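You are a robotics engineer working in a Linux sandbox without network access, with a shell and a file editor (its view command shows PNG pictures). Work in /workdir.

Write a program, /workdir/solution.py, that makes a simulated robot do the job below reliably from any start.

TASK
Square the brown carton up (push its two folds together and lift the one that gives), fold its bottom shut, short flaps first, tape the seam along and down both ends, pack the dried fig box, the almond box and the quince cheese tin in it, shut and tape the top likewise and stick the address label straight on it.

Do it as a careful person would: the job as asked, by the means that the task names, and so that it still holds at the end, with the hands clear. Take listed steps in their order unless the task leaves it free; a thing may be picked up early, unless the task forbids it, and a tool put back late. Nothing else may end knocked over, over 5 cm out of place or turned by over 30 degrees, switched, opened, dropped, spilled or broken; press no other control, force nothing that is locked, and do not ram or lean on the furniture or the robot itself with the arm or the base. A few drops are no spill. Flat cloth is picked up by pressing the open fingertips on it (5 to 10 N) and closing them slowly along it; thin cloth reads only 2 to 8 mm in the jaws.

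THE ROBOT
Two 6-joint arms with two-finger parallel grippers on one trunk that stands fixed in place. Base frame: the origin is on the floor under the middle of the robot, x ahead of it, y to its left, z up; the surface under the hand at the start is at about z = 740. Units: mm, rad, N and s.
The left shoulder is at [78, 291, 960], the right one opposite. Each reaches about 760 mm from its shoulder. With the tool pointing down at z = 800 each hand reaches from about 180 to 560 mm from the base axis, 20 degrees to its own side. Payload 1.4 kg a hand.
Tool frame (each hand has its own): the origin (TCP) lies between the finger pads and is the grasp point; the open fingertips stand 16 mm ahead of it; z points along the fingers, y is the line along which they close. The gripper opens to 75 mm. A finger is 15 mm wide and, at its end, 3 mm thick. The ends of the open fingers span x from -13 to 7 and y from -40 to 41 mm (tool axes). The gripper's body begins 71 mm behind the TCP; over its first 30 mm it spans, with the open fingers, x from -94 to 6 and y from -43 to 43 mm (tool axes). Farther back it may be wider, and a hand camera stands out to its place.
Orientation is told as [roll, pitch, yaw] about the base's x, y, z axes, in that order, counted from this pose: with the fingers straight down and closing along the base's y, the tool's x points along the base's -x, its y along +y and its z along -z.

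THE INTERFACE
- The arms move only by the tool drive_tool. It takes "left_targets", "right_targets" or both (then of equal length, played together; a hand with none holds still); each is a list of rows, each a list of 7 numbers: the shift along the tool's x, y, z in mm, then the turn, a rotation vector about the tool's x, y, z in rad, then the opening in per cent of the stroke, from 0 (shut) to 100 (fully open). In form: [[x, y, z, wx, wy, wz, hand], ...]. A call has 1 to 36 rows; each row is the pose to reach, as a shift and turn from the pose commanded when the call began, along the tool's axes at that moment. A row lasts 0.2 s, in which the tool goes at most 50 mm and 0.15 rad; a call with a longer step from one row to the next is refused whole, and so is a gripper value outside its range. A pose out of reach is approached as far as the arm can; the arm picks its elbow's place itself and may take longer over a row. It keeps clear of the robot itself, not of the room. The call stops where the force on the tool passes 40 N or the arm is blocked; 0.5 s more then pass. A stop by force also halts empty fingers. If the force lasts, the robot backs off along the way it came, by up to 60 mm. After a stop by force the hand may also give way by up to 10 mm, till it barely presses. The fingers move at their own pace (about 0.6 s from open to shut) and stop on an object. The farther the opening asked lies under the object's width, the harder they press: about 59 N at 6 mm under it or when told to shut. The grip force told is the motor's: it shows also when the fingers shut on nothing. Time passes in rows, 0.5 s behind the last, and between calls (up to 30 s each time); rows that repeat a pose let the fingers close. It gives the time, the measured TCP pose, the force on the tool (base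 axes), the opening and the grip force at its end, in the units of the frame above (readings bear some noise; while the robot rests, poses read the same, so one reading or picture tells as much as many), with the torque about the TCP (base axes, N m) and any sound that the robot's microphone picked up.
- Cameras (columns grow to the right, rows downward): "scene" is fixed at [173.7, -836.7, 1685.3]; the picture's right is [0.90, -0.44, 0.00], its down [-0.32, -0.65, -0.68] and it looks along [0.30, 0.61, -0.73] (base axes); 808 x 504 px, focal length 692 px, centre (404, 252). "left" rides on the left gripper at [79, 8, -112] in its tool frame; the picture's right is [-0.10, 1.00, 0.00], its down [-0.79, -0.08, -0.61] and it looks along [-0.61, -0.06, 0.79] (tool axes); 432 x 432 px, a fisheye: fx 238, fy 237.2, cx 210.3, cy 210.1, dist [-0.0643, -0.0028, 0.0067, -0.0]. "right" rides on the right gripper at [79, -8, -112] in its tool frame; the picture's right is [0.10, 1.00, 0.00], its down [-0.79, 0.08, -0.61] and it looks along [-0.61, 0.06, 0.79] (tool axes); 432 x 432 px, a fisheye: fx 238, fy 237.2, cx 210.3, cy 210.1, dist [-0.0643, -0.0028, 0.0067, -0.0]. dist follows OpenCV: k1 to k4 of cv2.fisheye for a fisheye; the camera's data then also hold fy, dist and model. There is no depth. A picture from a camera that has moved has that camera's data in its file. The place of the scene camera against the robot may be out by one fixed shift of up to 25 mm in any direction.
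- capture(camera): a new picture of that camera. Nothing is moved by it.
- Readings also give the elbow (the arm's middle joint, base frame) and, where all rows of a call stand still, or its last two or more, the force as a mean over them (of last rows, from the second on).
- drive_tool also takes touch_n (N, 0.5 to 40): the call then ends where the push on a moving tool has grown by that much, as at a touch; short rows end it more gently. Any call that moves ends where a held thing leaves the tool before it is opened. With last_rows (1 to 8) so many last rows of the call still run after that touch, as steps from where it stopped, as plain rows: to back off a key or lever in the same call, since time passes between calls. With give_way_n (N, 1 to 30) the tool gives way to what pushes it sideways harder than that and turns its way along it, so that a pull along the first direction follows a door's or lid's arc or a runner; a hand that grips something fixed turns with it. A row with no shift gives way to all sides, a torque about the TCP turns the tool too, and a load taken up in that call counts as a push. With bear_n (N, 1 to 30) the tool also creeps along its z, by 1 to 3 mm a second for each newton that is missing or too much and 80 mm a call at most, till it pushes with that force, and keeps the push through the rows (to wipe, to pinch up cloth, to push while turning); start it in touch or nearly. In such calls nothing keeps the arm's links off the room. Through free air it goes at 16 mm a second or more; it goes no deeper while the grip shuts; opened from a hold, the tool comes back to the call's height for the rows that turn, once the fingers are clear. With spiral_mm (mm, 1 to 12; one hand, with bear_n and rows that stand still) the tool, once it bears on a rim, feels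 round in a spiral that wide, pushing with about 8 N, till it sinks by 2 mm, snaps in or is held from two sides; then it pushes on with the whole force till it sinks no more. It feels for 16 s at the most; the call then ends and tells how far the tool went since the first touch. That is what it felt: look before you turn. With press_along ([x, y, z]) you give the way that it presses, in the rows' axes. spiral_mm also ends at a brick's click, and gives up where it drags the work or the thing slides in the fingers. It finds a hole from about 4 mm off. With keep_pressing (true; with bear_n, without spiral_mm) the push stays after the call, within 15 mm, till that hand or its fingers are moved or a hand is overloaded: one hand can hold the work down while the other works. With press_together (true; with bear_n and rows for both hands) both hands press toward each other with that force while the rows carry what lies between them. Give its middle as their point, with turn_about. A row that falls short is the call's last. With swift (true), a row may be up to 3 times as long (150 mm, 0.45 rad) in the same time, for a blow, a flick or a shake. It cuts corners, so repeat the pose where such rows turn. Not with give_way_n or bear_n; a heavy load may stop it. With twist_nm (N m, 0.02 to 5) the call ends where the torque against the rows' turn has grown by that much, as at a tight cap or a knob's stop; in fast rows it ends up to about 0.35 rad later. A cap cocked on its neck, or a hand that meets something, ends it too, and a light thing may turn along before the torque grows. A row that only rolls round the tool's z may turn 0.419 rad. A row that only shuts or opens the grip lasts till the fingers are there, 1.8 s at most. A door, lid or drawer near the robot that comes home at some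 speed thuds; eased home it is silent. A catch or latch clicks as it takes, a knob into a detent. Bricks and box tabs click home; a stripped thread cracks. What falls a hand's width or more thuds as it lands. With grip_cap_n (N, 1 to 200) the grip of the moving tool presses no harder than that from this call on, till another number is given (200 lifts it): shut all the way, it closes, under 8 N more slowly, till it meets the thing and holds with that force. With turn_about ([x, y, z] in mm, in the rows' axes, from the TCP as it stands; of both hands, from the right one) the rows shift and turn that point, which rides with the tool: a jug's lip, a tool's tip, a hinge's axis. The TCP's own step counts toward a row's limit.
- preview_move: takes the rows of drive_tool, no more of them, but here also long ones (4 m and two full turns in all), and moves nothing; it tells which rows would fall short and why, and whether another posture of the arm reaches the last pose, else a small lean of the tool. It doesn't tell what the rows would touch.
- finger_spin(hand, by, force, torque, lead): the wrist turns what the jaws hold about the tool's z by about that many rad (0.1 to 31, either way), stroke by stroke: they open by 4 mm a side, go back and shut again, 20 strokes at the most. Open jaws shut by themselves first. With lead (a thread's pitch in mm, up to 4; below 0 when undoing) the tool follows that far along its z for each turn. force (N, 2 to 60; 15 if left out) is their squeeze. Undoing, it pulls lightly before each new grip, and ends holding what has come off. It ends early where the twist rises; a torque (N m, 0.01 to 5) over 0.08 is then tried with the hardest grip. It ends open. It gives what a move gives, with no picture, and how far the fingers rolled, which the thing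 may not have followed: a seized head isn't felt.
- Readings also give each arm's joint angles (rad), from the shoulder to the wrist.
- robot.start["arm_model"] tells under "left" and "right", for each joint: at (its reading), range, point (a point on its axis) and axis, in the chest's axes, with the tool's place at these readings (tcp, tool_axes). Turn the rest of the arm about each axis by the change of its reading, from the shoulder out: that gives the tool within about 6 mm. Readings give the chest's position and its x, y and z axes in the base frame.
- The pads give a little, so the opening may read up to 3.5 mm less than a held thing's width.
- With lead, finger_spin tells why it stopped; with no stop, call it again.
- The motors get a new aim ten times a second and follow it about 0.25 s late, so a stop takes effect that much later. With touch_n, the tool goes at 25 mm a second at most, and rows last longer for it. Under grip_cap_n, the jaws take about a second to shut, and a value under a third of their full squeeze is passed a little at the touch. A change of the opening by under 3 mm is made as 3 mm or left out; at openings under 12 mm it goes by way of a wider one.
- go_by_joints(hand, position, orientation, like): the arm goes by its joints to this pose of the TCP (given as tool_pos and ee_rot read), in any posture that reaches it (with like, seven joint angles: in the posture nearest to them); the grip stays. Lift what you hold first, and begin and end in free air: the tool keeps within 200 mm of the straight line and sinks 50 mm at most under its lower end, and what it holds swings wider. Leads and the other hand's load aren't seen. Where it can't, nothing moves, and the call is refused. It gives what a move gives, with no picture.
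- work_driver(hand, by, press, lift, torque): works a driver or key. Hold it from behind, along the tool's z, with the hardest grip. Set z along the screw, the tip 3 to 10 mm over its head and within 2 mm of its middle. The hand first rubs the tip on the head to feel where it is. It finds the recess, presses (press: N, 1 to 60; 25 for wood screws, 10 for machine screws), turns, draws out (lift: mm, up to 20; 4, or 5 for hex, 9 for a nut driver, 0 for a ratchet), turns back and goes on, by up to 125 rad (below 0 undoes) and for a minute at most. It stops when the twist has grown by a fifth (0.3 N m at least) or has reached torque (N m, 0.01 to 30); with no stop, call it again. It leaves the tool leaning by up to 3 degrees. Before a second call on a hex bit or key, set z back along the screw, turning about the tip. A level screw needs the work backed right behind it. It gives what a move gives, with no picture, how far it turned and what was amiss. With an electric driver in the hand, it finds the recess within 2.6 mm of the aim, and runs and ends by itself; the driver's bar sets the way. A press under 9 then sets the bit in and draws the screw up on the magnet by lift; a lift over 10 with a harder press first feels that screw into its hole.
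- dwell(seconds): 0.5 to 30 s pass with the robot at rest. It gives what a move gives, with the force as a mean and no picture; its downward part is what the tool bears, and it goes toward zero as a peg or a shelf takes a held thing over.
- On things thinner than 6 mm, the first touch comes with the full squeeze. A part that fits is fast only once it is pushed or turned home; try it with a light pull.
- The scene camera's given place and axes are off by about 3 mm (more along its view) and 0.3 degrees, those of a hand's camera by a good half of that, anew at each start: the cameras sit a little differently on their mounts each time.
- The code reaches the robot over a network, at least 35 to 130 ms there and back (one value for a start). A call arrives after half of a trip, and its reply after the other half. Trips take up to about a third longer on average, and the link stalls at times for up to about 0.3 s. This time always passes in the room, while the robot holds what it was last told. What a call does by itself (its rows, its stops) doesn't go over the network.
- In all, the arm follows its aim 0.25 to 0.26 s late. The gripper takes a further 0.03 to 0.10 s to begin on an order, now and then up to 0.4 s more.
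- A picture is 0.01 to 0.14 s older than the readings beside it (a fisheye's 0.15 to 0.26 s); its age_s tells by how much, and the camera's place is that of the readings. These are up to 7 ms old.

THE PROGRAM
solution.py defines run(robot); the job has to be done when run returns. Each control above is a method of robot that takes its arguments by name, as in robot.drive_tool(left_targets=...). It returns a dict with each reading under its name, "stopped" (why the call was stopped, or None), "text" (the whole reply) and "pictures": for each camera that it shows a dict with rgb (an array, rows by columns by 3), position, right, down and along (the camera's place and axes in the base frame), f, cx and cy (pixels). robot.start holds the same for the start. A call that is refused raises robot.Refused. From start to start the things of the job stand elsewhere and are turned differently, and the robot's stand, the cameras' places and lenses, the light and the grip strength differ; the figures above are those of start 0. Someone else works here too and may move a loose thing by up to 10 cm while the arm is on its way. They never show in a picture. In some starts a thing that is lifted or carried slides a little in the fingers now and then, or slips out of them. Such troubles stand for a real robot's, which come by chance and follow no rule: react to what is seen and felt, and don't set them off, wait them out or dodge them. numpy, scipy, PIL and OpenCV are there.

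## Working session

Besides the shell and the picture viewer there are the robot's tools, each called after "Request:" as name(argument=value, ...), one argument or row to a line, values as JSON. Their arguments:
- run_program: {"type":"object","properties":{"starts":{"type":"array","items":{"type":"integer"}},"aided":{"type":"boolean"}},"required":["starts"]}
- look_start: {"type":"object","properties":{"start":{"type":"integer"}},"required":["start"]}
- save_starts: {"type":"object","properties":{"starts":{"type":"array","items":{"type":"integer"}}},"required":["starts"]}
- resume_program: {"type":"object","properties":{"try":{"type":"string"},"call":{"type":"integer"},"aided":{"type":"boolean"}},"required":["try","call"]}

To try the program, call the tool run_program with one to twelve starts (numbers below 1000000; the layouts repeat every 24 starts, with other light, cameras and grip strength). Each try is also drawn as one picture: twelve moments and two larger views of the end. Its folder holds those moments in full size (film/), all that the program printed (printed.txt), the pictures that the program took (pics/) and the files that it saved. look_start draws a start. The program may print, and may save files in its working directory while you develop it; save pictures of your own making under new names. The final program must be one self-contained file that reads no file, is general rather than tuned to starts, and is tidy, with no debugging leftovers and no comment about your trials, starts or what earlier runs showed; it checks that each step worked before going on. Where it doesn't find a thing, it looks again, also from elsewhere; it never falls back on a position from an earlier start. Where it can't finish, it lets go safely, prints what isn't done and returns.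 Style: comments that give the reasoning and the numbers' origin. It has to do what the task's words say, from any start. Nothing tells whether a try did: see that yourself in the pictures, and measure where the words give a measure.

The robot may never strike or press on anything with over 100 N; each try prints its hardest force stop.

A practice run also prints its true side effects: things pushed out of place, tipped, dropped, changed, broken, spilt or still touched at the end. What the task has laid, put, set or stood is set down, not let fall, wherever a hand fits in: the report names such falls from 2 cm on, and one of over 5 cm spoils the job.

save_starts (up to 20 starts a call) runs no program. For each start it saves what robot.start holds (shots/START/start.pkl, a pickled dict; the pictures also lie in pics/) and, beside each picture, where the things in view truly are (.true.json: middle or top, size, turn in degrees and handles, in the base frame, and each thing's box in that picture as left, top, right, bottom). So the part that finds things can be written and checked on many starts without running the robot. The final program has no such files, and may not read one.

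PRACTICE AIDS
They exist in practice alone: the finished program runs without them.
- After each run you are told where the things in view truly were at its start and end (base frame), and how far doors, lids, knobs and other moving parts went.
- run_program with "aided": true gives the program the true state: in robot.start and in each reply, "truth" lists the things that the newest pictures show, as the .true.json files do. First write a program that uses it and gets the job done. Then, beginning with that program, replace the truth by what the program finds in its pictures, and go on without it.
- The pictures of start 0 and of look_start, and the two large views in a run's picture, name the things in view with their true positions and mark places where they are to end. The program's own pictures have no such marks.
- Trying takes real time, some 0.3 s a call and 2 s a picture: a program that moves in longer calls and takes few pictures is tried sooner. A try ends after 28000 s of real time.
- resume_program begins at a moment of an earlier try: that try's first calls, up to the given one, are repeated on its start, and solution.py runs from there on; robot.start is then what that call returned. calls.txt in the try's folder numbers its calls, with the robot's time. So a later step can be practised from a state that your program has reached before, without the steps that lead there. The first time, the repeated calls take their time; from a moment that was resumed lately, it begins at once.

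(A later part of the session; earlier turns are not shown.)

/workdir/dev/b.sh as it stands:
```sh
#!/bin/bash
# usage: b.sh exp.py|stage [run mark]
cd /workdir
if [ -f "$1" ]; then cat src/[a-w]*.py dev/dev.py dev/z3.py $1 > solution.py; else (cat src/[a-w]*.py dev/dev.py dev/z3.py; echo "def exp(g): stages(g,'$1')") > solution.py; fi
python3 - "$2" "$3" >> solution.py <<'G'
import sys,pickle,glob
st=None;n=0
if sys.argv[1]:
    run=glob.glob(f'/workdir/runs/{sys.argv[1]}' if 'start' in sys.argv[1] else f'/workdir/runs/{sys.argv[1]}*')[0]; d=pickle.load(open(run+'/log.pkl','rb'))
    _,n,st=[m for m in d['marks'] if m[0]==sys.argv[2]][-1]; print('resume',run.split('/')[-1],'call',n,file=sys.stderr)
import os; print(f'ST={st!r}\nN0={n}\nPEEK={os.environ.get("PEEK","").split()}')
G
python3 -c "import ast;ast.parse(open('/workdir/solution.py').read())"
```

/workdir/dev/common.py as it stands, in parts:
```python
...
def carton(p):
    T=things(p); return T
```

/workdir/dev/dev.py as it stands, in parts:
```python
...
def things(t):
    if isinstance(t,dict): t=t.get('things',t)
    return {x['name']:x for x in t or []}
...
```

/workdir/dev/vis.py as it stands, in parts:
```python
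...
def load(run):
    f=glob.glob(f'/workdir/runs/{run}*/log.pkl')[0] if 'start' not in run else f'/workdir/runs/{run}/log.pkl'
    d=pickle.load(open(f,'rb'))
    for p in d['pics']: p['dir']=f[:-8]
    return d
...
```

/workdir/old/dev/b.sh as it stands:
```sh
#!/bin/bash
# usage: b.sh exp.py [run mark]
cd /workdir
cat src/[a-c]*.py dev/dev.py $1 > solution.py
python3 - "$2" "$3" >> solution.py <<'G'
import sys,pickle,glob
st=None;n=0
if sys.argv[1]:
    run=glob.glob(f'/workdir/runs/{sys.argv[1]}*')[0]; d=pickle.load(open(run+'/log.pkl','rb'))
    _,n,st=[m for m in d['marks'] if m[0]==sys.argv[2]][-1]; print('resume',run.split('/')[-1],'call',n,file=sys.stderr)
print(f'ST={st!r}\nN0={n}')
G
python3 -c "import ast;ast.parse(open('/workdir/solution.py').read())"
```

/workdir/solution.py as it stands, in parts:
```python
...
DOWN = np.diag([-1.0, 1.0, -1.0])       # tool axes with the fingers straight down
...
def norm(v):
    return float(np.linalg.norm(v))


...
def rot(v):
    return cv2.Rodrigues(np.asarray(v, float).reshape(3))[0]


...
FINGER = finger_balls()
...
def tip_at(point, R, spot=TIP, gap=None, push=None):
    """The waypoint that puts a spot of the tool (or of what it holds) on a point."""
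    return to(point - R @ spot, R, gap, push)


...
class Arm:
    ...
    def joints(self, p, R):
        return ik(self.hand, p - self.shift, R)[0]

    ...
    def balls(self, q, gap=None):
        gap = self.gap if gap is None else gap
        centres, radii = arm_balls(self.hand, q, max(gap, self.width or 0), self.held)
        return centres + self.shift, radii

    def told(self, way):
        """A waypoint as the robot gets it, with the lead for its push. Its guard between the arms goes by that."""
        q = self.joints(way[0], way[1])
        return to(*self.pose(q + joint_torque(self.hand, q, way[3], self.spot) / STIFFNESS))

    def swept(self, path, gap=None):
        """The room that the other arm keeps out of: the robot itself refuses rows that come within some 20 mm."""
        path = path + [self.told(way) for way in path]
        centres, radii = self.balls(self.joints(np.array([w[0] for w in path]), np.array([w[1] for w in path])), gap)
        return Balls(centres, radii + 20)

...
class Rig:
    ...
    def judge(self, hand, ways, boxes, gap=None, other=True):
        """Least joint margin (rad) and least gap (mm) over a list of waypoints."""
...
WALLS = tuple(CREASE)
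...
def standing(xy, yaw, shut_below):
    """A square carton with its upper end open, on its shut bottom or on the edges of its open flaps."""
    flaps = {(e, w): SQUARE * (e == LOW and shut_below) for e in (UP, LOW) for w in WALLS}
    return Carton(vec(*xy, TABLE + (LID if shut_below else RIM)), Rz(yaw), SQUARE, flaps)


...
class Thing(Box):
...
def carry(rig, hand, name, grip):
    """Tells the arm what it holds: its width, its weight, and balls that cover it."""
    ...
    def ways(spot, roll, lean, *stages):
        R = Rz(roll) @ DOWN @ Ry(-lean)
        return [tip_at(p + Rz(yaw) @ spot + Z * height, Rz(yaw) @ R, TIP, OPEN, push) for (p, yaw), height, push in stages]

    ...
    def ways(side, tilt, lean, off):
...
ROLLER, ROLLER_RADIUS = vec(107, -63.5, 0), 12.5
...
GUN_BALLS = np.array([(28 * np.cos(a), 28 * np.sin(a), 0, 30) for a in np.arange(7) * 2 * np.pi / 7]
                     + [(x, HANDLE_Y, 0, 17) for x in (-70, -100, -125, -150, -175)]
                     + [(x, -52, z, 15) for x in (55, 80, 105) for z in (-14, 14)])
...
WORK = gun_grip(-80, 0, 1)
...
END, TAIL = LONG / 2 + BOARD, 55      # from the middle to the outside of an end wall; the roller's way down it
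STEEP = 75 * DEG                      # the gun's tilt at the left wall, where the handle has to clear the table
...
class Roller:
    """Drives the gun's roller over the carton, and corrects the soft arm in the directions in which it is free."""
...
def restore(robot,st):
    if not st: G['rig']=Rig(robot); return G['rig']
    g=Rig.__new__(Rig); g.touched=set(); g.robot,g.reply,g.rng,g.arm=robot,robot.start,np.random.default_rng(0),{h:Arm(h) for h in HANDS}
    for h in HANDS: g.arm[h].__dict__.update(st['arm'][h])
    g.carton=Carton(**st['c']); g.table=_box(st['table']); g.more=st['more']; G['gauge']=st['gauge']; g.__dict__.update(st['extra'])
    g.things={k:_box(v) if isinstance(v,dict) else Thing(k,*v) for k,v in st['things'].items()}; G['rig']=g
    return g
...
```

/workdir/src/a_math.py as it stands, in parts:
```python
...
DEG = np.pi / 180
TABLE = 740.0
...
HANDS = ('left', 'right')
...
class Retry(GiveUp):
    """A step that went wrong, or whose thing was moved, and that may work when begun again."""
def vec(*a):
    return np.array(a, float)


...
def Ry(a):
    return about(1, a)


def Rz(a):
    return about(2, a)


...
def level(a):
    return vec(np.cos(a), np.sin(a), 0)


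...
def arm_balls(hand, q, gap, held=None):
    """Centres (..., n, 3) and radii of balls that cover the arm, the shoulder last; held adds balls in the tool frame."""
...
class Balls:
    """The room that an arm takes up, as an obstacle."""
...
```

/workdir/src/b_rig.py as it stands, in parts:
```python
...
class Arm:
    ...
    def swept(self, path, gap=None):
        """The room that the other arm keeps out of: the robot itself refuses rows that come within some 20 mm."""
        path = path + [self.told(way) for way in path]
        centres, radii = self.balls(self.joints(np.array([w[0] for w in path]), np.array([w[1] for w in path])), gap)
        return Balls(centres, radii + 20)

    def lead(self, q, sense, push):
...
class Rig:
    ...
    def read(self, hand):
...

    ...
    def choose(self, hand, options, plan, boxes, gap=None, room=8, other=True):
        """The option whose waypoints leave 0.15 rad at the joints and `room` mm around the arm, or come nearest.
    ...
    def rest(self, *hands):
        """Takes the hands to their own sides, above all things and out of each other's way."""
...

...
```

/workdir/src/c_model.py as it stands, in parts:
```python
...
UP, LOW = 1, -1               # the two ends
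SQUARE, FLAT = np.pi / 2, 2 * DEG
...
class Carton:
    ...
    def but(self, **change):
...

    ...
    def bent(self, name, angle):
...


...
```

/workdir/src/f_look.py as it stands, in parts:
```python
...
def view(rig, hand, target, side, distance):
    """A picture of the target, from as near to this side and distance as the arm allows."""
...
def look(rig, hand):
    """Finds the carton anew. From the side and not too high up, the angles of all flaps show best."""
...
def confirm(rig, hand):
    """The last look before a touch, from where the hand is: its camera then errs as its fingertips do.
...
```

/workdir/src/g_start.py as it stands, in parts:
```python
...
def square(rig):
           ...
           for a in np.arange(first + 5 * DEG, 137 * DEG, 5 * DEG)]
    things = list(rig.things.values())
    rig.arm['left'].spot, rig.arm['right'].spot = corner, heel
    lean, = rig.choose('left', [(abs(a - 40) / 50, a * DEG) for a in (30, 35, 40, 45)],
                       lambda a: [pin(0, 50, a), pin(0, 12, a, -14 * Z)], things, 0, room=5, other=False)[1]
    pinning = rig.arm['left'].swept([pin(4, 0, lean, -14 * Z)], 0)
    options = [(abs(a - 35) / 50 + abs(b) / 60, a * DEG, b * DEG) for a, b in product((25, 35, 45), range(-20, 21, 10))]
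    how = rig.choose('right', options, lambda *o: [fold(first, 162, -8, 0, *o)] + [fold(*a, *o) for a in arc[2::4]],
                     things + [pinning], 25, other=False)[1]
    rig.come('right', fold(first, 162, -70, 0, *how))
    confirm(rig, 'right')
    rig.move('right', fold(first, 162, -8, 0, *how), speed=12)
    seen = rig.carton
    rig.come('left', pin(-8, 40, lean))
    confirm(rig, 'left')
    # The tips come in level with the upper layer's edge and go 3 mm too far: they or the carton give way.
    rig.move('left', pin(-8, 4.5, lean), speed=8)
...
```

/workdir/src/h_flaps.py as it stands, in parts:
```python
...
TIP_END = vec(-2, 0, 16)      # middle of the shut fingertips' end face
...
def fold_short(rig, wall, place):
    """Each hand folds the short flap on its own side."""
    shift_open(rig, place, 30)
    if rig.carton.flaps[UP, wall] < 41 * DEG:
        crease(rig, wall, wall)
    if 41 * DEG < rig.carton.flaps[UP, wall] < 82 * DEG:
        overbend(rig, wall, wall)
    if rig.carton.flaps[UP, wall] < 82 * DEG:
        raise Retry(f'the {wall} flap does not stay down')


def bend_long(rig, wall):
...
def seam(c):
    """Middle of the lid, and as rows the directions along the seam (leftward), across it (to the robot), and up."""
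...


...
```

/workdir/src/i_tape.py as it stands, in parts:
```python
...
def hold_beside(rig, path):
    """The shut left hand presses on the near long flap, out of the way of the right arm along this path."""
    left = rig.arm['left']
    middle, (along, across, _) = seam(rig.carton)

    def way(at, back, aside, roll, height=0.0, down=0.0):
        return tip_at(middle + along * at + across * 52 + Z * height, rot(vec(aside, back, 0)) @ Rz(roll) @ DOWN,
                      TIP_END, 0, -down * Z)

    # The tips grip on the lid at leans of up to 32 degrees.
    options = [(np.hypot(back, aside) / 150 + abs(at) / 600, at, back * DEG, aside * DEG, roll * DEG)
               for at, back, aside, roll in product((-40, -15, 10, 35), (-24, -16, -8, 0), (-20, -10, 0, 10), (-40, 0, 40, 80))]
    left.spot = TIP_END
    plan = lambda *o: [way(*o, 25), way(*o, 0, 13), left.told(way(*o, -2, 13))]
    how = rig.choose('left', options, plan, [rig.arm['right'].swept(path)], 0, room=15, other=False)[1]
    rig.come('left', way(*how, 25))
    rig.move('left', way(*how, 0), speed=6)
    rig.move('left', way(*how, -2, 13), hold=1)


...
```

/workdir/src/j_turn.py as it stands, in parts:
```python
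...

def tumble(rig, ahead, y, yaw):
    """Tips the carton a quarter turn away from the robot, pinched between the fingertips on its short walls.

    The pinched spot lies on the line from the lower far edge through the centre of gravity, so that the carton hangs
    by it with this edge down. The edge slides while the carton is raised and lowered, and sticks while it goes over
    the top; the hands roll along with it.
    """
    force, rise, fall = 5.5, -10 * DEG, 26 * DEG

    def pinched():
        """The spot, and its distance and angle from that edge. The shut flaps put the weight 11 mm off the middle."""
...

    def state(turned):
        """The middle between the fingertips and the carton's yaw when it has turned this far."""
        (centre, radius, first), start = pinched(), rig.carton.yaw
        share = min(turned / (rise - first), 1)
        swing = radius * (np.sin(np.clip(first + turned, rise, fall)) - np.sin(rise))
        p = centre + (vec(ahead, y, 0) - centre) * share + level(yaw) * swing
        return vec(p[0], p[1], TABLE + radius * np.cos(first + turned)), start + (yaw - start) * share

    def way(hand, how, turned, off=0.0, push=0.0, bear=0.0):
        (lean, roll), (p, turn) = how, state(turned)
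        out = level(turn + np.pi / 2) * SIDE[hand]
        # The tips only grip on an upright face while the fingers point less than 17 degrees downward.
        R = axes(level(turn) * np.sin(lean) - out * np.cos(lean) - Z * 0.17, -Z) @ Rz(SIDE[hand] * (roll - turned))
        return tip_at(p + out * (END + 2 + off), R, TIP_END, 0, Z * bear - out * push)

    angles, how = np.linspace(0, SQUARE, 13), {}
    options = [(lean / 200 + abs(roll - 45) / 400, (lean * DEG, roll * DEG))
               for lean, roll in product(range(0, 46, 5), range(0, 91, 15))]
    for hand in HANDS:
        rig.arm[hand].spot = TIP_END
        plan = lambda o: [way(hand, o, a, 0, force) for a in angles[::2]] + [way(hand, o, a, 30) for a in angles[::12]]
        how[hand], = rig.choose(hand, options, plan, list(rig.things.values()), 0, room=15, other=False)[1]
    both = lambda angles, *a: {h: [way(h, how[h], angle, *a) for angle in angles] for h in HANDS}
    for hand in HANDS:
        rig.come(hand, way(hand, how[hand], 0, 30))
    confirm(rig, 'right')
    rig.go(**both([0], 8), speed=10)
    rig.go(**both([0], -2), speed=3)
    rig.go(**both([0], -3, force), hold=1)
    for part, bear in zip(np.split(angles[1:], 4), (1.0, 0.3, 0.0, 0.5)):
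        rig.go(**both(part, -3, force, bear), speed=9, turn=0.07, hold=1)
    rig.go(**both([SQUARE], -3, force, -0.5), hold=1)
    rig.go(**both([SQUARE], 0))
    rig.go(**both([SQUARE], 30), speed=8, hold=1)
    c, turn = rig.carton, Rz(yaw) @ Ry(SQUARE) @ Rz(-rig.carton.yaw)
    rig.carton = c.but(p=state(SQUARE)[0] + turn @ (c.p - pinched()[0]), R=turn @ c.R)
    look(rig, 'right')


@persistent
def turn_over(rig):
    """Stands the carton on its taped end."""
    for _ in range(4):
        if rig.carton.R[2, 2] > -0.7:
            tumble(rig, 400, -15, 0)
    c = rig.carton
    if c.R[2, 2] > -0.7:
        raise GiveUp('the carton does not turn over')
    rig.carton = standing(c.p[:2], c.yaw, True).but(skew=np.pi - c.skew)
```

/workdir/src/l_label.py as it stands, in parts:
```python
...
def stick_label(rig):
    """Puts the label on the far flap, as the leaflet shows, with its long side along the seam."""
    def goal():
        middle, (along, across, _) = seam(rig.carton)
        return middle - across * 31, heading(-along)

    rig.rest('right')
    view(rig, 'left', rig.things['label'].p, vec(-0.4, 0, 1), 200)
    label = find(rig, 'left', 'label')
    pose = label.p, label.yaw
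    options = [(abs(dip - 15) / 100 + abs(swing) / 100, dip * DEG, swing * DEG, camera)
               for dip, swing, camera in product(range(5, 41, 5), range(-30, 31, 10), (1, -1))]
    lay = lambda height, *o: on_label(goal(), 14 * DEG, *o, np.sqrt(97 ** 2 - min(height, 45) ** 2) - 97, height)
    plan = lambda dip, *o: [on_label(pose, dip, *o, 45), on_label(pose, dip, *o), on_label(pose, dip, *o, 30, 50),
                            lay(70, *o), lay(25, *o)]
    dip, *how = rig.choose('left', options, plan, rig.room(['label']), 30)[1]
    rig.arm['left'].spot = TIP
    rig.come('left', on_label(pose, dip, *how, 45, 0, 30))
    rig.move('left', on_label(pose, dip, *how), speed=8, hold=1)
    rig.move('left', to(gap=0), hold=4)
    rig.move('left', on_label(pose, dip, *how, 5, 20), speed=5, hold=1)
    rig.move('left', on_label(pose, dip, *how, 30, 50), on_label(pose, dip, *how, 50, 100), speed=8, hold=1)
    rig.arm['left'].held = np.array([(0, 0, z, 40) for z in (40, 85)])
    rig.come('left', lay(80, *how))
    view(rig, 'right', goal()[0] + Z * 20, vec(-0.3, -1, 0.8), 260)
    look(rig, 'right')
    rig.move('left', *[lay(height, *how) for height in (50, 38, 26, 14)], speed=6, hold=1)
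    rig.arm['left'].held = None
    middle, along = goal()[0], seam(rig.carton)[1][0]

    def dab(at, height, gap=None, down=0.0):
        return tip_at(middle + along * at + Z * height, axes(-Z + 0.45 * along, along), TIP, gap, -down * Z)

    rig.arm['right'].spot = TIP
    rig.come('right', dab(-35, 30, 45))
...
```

```bash
cd /workdir; cat dev/L
```

```text
N lifts carton. Closed-finger pinch lets it skew.
#!/bin/bash
# L run [from-pattern] : compact log
f=/workdir/runs/$1/log.txt
awk -v p="${2:-survey}" '$0~p{s=1} s' $f | grep -vE '^ *choose . (1.00|-125|-333)|^shift_open' | sed -E 's/ tilt 90//; s/ +/ /g; s/ LOW.*//; s/\[ /[/g' | cut -c1-${3:-150}
```

```bash
cd /workdir; PEEK="lay_tape hold_shut" dev/b.sh btape 062_start0 blong; dev/L 062_start0 'mark bshort' 170 | tail -22
```

```text
== mark bshort call 195 t=433 cpu 17
bend_long far t=433 #195
 choose l 0.53 (1 80d 85 70d)
 [#199 l] c=[449 -70 869] yaw 4.4 skew 87 UP n0 l95 f-6 r111 m62 s0.74 | err [0 -3 -2] [0.2 0.3 -0.7] sk-0 0 -1 -1 17
 [#210 l] c=[449 -69 870] yaw 3.9 skew 88 UP n-0 l95 f38 r109 m170 s0.60 | err [2 -3 -2] [0. 0. -0.2] sk-0 -0 -1 1 15
crease right near t=480 #210
 [#214 r] c=[450 -65 871] yaw 4.4 skew 88 UP n0 l96 f38 r109 m183 s0.77 | err [3 0 0] [0. 0.3 0.3] sk-0 0 0 1 15
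 [#227 r] c=[448 -66 871] yaw 4.0 skew 88 UP n48 l97 f39 r109 m213 s0.69 | err [2 0 -1] [-0.5 0.7 -0.4] sk0 1 1 2 15
== mark blong call 227 t=511 cpu 19
END t=511 calls 227 cpu 19resume 062_start0 call 227
```

```bash
cd /workdir; python3 - <<'E'
import re
def sub(f,a,b):
    s=open(f).read(); assert s.count(a)==1,(f,a,s.count(a)); open(f,'w').write(s.replace(a,b))
sub('src/h_flaps.py',"""        raise Retry(f'the {wall} flap does not stay down')
""","""        raise Retry(f'the {wall} flap does not stay down')
    rig.carton = rig.carton.bent(wall, min(rig.carton.flaps[UP, wall], 95 * DEG))       # it creeps back to that
""")
sub('src/j_turn.py',"def tumble(rig, ahead, y, yaw):","def tumble(rig):")
sub('src/j_turn.py',"""    def state(turned):
        \"\"\"The middle between the fingertips and the carton's yaw when it has turned this far.\"\"\"
        (centre, radius, first), start = pinched(), rig.carton.yaw
        share = min(turned / (rise - first), 1)
        swing = radius * (np.sin(np.clip(first + turned, rise, fall)) - np.sin(rise))
        p = centre + (vec(ahead, y, 0) - centre) * share + level(yaw) * swing
        return vec(p[0], p[1], TABLE + radius * np.cos(first + turned)), start + (yaw - start) * share

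    def way(hand, how, turned, off=0.0, push=0.0, bear=0.0):
        (lean, roll), (p, turn) = how, state(turned)
""","""    def state(y, turned):
        \"\"\"The middle between the fingertips and the carton's yaw when it has turned this far.\"\"\"
        (centre, radius, first), start = pinched(), rig.carton.yaw
        share = min(turned / (rise - first), 1)
        swing = radius * (np.sin(np.clip(first + turned, rise, fall)) - np.sin(rise))
        p = centre + (vec(400, y, 0) - centre) * share + X * swing
        return vec(p[0], p[1], TABLE + radius * np.cos(first + turned)), start * (1 - share)

    def way(hand, how, turned, off=0.0, push=0.0, bear=0.0):
        y, lean, roll = how
        p, turn = state(y, turned)
""")
sub('src/j_turn.py',"""    angles, how = np.linspace(0, SQUARE, 13), {}
    options = [(lean / 200 + abs(roll - 45) / 400, (lean * DEG, roll * DEG))
               for lean, roll in product(range(0, 46, 5), range(0, 91, 15))]
    for hand in HANDS:
        rig.arm[hand].spot = TIP_END
        plan = lambda o: [way(hand, o, a, 0, force) for a in angles[::2]] + [way(hand, o, a, 30) for a in angles[::12]]
        how[hand], = rig.choose(hand, options, plan, list(rig.things.values()), 0, room=15, other=False)[1]
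""","""    def best(hand, y):
        rig.arm[hand].spot = TIP_END
        options = [(lean / 200 + abs(roll - 45) / 400, (y, lean * DEG, roll * DEG))
                   for lean, roll in product(range(0, 46, 5), range(0, 91, 15))]
        plan = lambda o: [way(hand, o, a, 0, force) for a in angles[::2]] + [way(hand, o, a, 30) for a in angles[::12]]
        return rig.choose(hand, options, plan, list(rig.things.values()), 0, room=15, other=False)

    # It goes over the top straight ahead of the robot, or as much to the right as keeps the left hand off the feeder.
    angles = np.linspace(0, SQUARE, 13)
    y = max((-15, -40, -65), key=lambda y: min(best(hand, y)[0] for hand in HANDS) + y / 500)
    how = {hand: best(hand, y)[1][0] for hand in HANDS}
""")
sub('src/j_turn.py',"""    c, turn = rig.carton, Rz(yaw) @ Ry(SQUARE) @ Rz(-rig.carton.yaw)
    rig.carton = c.but(p=state(SQUARE)[0]""","""    c, turn = rig.carton, Ry(SQUARE) @ Rz(-rig.carton.yaw)
    rig.carton = c.but(p=state(y, SQUARE)[0]""")
sub('src/j_turn.py',"tumble(rig, 400, -15, 0)","tumble(rig)")
sub('src/l_label.py',"""    view(rig, 'right', goal()[0] + Z * 20, vec(-0.3, -1, 0.8), 260)
    look(rig, 'right')
""","""    view(rig, 'right', goal()[0] + Z * 40, Z - 0.7 * seam(rig.carton)[1][0], 240)
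    confirm(rig, 'right')
""")
sub('src/l_label.py',"""    rig.rest('right')
    view(rig, 'left', rig""","""    look(rig, 'right')
    rig.rest('right')
    view(rig, 'left', rig""")
E
cat dev/fake.py; export OMP_NUM_THREADS=1; time python3 dev/fake.py -q 3 2>&1 | cut -c1-150 | tail -70
```

```text
# offline stand-in: follows commands exactly; perception = the model's own state. usage: fake.py [layout ...]
import sys,pickle,glob,json,numpy as np,time
src=open('/workdir/solution.py').read(); ns={}; exec(src,ns); globals().update(ns)
class Fake:
    Refused=RuntimeError
    def __init__(s,k,st=None):
        s.start=pickle.load(open(f'/workdir/shots/{k}/start.pkl','rb')); s.r={k:v for k,v in s.start.items()}
        if st:
            for h in HANDS: s.put(h,*st['arm'][h]['sent'])
            s.start=dict(s.r)
    def put(s,h,p,R): s.r[h+'_tool_pos']=list(p); s.r[h+'_ee_rot']=list(Rotation.from_matrix(R@DOWN).as_euler('xyz'))
    def drive_tool(s,**kw):
        for h in HANDS:
            t=kw.get(h+'_targets')
            if t is None: continue
            t=np.array(t); d=np.diff(np.vstack([np.zeros(7),t]),axis=0)
            if np.linalg.norm(d[:,:3],axis=1).max()>50 or np.linalg.norm(d[:,3:6],axis=1).max()>.15: print('TOO LONG ROW',h,np.linalg.norm(d[:,:3],axis=1).max(),np.linalg.norm(d[:,3:6],axis=1).max())
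            e=s.r[h+'_ee_rot']; R=Rz(e[2])@Ry(e[1])@Rx(e[0])@DOWN; s.put(h,s.r[h+'_tool_pos']+R@t[-1,:3],R@rot(t[-1,3:6])); n=len(t); s.r[h+'_grip_width']=t[-1,6]*.75
        s.r['time']+=n*.2+.6; s.r['stopped']=None; return dict(s.r)
    def go_by_joints(s,**k): return dict(s.r)
    def dwell(s,seconds): s.r['time']+=seconds; return dict(s.r)
play=ns['Rig'].play
def checked(g,rows,**kw):
    q={h:g.arm[h].joints(np.array([r[0] for r in rows[h]]),np.array([r[1] for r in rows[h]])) if h in rows else g.arm[h].joints(*g.arm[h].aim) for h in HANDS}
    b={h:g.arm[h].balls(q[h],rows[h][-1][2] if h in rows else None) for h in HANDS}; ap=apart(b['left'],b['right'])
    m={h[0]:round(g.arm[h].reach(np.array([r[0] for r in rows[h]]),np.array([r[1] for r in rows[h]]),np.array([r[3] for r in rows[h]])),2) for h in rows}
    held=[a.holding for a in g.arm.values()]
    ob={h[0]:min((round(clear_of(b[h],[t])),k) for k,t in list(g.things.items()) if k not in held and (k!=G.get('taking'))) for h in rows}
    st={h[0]:round(clear_of((b[h][0][...,:-2,:]-g.arm[h].shift,b[h][1][:-2]),[STAND])) for h in rows}
    if ap<24 or min(m.values())<.02 or min(ob.values())[0]<3 or min(st.values())<3: print(f'   !! t={g.reply["time"]:.0f} {sys._getframe(2).f_code.co_name}/{sys._getframe(3).f_code.co_name}:{sys._getframe(3).f_lineno} apart {ap:.0f} reach {m} obst {ob} stand {st}')
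    return play(g,rows,**kw)
ns['Rig'].play=checked; ns['DRY']=True; ns['Rig'].check_grip=lambda *a:None
class _F:
    def __init__(s,c): s.carton,s.score=(c.but(skew=87*DEG) if c.skew<SQUARE and c.flaps[UP,'right']>.5 else c),c.skew
ns['Rig'].miss=lambda *a:np.zeros(3)
def _find(g,h,n): G['taking']=n; return g.things[n]
ns.update(snap=lambda *a:None,carton_in=lambda p,c,*a:_F(c),carton_near=lambda p,c,*a:_F(c),find=_find,measure_grip=lambda *a:None,show=lambda *a:None)
if 'dry_hooks' in ns: ns['dry_hooks']()
np.set_printoptions(suppress=True,precision=2,linewidth=200); ns['hooks'](); G['quiet']='-q' in sys.argv
args=[a for a in sys.argv[1:] if a[0]!='-']
for k in args or [None]:
    st=ns['ST']
    if k: print('=========',k); st=pickle.load(open('/workdir/dev/surveys.pkl','rb'))[int(k)]
    st=pickle.loads(st); t0=time.process_time(); spy=ns['Spy'](Fake(k or 6,st)); G['depth']=0
    try: ns['exp'](ns['restore'](spy,st))
    except GiveUp as e: print('GIVEUP',e)
    print(f'sim {spy.t:.0f} cpu {time.process_time()-t0:.0f}')
========= 3
park_gun  t=0 #0
  take right gun ([-95 -28  -6] R) t=0 #0
  put right gun@[ 435 -604]20 t=10 #6
set_aside tin .. t=18 #12
  take right tin ([ 1  0 22] R) t=18 #12
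  put right tin@[ 340 -435]124 t=30 #18
set_aside almond .. t=39 #24
  take left almond ([ 5  3 16] R) t=39 #24
  put left almond@[365 360]-169 t=50 #30
set_aside fig .. t=59 #36
   choose l 0.93 (fig@[396  83]185 ([ 1  0 18] R))
  take left fig ([ 1  0 18] R) t=59 #36
  put left fig@[465 435]-222 t=67 #41
drag_flat carton@[ 460 -140] t=77 #47
   choose l 0.66 ([-45 -25   6] -30d 24d)
square  t=98 #56
   choose r 0.64 (35d 10d)
   !! t=110 go/w:2508 apart 120 reach {'l': 0.83} obst {'l': (235, 'tin')} stand {'l': 1}
   !! t=111 go/w:2508 apart 131 reach {'l': 0.83} obst {'l': (235, 'tin')} stand {'l': 1}
stand_up [442 -80] 7d t=181 #75
   choose r -125.00 (-1 20d 52d 40)
== mark open call 89 t=214 cpu 5
shift_open ([442 -80] 7d) 30 t=214 #89
crease right right t=214 #89
overbend right right t=242 #103
   choose r 0.72 (12d -40)
shift_open ([442 -80] 7d) 30 t=283 #113
crease left left t=283 #113
overbend left left t=316 #129
   choose l 0.62 (16d -35)
== mark bshort call 137 t=353 cpu 7
shift_open ([442 -80] 7d) 20 t=353 #137
bend_long far t=353 #137
   choose r -333.33 (-1 60d 70 85d)
shift_open ([442 -80] 7d) 20 t=398 #150
crease right near t=398 #150
== mark blong call 165 t=427 cpu 8
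tape ([442 -80] 7d) t=427 #165
  shift_open ([442 -80] 7d) 30 t=427 #165
  take right gun ([-80 -28  -6] R) t=427 #165
  hold_shut  t=443 #172
  lay_tape  t=456 #179
    hold_beside (([ 418  178 1031] R . [ 0  1 -5]) ([ 413  215 1018] R . [0 0 0]) ([416 197 963] R . [ 1 -4  0]) ([412 230 963] R . [0 0 0])) t=499 #1
       choose l -0.09 (10 -24d -20d -40d)
put right gun@[ 435 -604]20 t=537 #215
== mark btape call 231 t=576 cpu 10
sim 576 cpu 9
real	0m10.047s
user	0m9.682s
sys	0m0.186s
```

```bash
cd /workdir; export OMP_NUM_THREADS=1; python3 - <<'E'
def sub(f,a,b):
    s=open(f).read(); assert s.count(a)==1,(f,a,s.count(a)); open(f,'w').write(s.replace(a,b))
sub('src/i_tape.py',"product((-40, -15, 10, 35), (-24, -16, -8, 0), (-20, -10, 0, 10), (-40, 0, 40, 80))","product((-60, -35, -10, 15, 40), (-30, -24, -16, -8), (-28, -20, -10, 0, 10), range(-120, 121, 30))\n               if np.hypot(back, aside) < 33")
E
dev/b.sh done; python3 dev/fake.py -q 3 0 2>&1 | cut -c1-150 | grep -E -A1 '!!|GIVE|hold_beside|tumble|^sim|=====|stick' | grep -v '^--' | cut -c1-140 | sed 's/hold_beside.*/hold_beside/'
```

```text
========= 3
park_gun  t=0 #0
   !! t=110 go/w:2516 apart 120 reach {'l': 0.83} obst {'l': (235, 'tin')} stand {'l': 1}
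   !! t=111 go/w:2516 apart 131 reach {'l': 0.83} obst {'l': (235, 'tin')} stand {'l': 1}
stand_up [442 -80] 7d t=181 #75
    hold_beside
       choose l 0.08 (40 -30d 10d 60d)
tumble  t=577 #231
tumble  t=615 #250
   choose l -0.04 ((-15 45d 15d))
    hold_beside
       choose l 0.71 (-35 -16d -28d -30d)
stick_label  t=1182 #486
   choose l 0.69 (15d 0d 1)
   !! t=1231 go/w:2516 apart 77 reach {'l': -0.01} obst {'l': (151, 'leaflet')} stand {'l': 113}
== mark label call 521 t=1266 cpu 25
sim 1288 cpu 25
========= 0
park_gun  t=0 #0
    hold_beside
       choose l -0.17 (-10 -24d -20d -30d)
tumble  t=559 #222
tumble  t=598 #241
   choose l 0.20 ((-15 10d 30d))
    hold_beside
       choose l 0.38 (-10 -16d -20d -30d)
stick_label  t=1155 #475
   choose l 0.69 (20d 0d -1)
sim 1261 cpu 21
```

```bash
cd /workdir; export OMP_NUM_THREADS=1; cat > /tmp/hb.py <<'E'
import sys,pickle; sys.argv=['x']
src=open('/workdir/solution.py').read(); ns={}; exec(src,ns); globals().update(ns)
st=pickle.loads([m for m in pickle.load(open('/workdir/runs/062_start0/log.pkl','rb'))['marks'] if m[0]=='blong'][0][2])
class R_: start={}
g=restore(R_,st); carry(g,'right','gun',WORK); r=ROLLER_RADIUS
for h in HANDS: g.arm[h].shift=np.zeros(3); g.arm[h].offset=np.zeros(6)
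names=['f']*(2*len(FINGER))+['plate']*12+['motor']*4+['rod']*4+['cam']
ln=['wmotor','wrist']+['fore%d'%i for i in range(6)]+['up%d'%i for i in range(5)]
def test(xy,yaw,shut,steep=STEEP):
    c=standing(xy,yaw*DEG,shut)
    for w in WALLS: c=c.bent(w,SQUARE)
    g.carton=c; ro=Roller(g)
    path=ro.ways((END - 14, r, steep, 1, -5), (END + r + 10, 0, steep, 0, 0), (END + r - 8, -TAIL, steep, -4.5, 0),(END + r + 25, -TAIL, steep, 0, 0))
    sw=g.arm['right'].swept(path); left=g.arm['left']; left.spot=TIP_END
    middle,(along,across,_)=seam(c)
    def way(at, back, aside, roll, ac, height=0.0, down=0.0):
        return tip_at(middle + along * at + across * ac + Z * height, rot(vec(aside, back, 0)) @ Rz(roll) @ DOWN,TIP_END, 0, -down * Z)
    res=[]
    for at,back,aside,roll,ac in product((-80,-60,-35,-10,15,40,65,85),(-32,-24,-16,-8),(-28,-20,-10,0,10,20),range(-120,121,30),(52,64)):
        if np.hypot(back,aside)>33: continue
        o=(at,back*DEG,aside*DEG,roll*DEG,ac); W=[way(*o,25),way(*o,0,13),left.told(way(*o,-2,13))]
        re_,cl=g.judge('left',W,[sw],0,False)
        if re_>.05: res.append((cl,re_,(at,back,aside,roll,ac),W))
    res.sort(key=lambda x:-x[0]); 
    for cl,re_,o,W in res[:1]+[x for x in res if x[2][4]==52][:1]:
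        b=left.balls(left.joints(np.array([w[0] for w in W]),np.array([w[1] for w in W])),0)
        d=np.linalg.norm(b[0][:,:,None]-sw.centres,axis=-1)-sw.radii-b[1][:,None]; i=np.unravel_index(d.argmin(),d.shape)
        rn=names+['gun']*len(GUN_BALLS)+ln
        print(xy,yaw,'rreach %.2f'%g.judge('right',path,[],other=False)[0],round(cl,1),round(d.min(),1),round(re_,2),o,(names+ln)[i[1]],i[0],rn[i[2]%len(rn)],i[2]//len(rn))
test((442,-80),7,False); test((442,-100),7,False); test((455,-80),7,False); test((442,-80),15,False); test((442,-80),0,False); test((455,-97),4,True)
E
python3 /tmp/hb.py
```

```text
(442, -80) 7 rreach 0.22 0.0 0.0 0.11 (40, -24, 10, 60, 64) fore3 2 fore3 0
(442, -80) 7 rreach 0.22 -3.1 -3.1 0.54 (40, -24, -10, -30, 52) plate 2 gun 0
(442, -100) 7 rreach 0.23 0.3 0.3 0.68 (15, -24, -20, -30, 64) plate 2 gun 0
(442, -100) 7 rreach 0.23 -6.9 -6.9 0.49 (40, -24, -10, -30, 52) up1 2 wmotor 0
(455, -80) 7 rreach 0.24 0.0 0.0 0.7 (15, -24, -20, -30, 64) cam 2 fore2 6
(455, -80) 7 rreach 0.24 -1.1 -1.1 0.6 (-10, -24, -20, -30, 52) up1 2 fore1 1
(442, -80) 15 rreach 0.30 -9.4 -9.4 0.59 (85, -32, 0, 0, 64) f 2 gun 0
(442, -80) 15 rreach 0.30 -15.9 -15.9 0.17 (40, -32, 0, 60, 52) f 2 gun 6
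(442, -80) 0 rreach -1.00 3.5 3.5 0.61 (-35, -16, -28, -30, 52) fore3 2 fore3 0
(442, -80) 0 rreach -1.00 3.5 3.5 0.61 (-35, -16, -28, -30, 52) fore3 2 fore3 0
(455, -97) 4 rreach 0.22 6.8 6.8 0.67 (-35, -16, -28, -30, 52) fore3 2 fore3 0
(455, -97) 4 rreach 0.22 6.8 6.8 0.67 (-35, -16, -28, -30, 52) fore3 2 fore3 0
```

```bash
cd /workdir; export OMP_NUM_THREADS=1; python3 - <<'E'
def sub(f,a,b):
    s=open(f).read(); assert s.count(a)==1,(f,a,s.count(a)); open(f,'w').write(s.replace(a,b))
sub('src/b_rig.py',"""        path = path + [self.told(way) for way in path]
        centres, radii = self.balls(self.joints(np.array([w[0] for w in path]), np.array([w[1] for w in path])), gap)
        return Balls(centres, radii + 20)
""","""        true, told = (self.joints(np.array([w[0] for w in ways]), np.array([w[1] for w in ways]))
                      for ways in (path, [self.told(way) for way in path]))
        centres, radii = arm_balls(self.hand, told, self.gap if gap is None else gap)
        return [Balls(*self.balls(true, gap)), Balls(centres + self.shift, radii + 20)]
""")
sub('src/g_start.py',"things + [pinning]","things + pinning")
sub('src/i_tape.py',"[rig.arm['right'].swept(path)]","rig.arm['right'].swept(path)")
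sub('src/i_tape.py',"across * 52","across * 58")
E
dev/b.sh done; sed -i 's/\[sw\],0,False/sw,0,False/; s/b=left.balls/sw=sw[1]; b=left.balls/; s/\[:1\]+\[x for x in res if x\[2\]\[4\]==52\]\[:1\]/[:1]/; s/(52,64)/(58,)/; s/rn=names+\[.gun.\]\*len(GUN_BALLS)+ln/rn=names+ln/' /tmp/hb.py; python3 /tmp/hb.py;  python3 dev/fake.py -q 4 7 2>&1 | cut -c1-150 | grep -E -A1 '!!|GIVE|hold_beside|tumble|^sim|=====|stick' | grep -v '^--' | cut -c1-140 | sed 's/hold_beside.*/hold_beside/'
```

```text
(442, -80) 7 rreach 0.22 6.2 6.2 0.16 (15, -24, 0, 60, 58) up1 2 wmotor 0
(442, -100) 7 rreach 0.23 3.1 3.1 0.68 (15, -24, -20, -30, 58) up1 2 wmotor 0
(455, -80) 7 rreach 0.24 8.9 9.5 0.18 (15, -24, 0, 60, 58) up1 2 fore1 1
(442, -80) 15 rreach 0.30 -8.9 -8.9 0.6 (85, -32, 0, 0, 58) up2 2 wmotor 1
(442, -80) 0 rreach -1.00 12.2 12.2 0.15 (40, -24, 10, 60, 58) fore3 2 fore4 0
(455, -97) 4 rreach 0.22 12.0 15.6 0.84 (-10, -16, -28, -30, 58) fore3 2 fore3 0
========= 4
park_gun  t=0 #0
    hold_beside
       choose l 0.59 (15 -30d -10d 0d)
tumble  t=560 #222
tumble  t=599 #241
== mark over call 258 t=632 cpu 10
    hold_beside
       choose l 0.90 (-10 -16d -28d -30d)
stick_label  t=1152 #472
   choose l 0.69 (25d 0d -1)
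sim 1259 cpu 21
========= 7
park_gun  t=0 #0
    hold_beside
       choose l 0.55 (15 -30d -10d 0d)
tumble  t=532 #208
tumble  t=570 #227
== mark over call 244 t=603 cpu 30
    hold_beside
       choose l 0.87 (-10 -16d -28d -30d)
stick_label  t=1119 #458
   choose l 0.69 (15d 0d -1)
sim 1223 cpu 19
```

```bash
cd /workdir; dev/b.sh done
```

```text
(no output)
```

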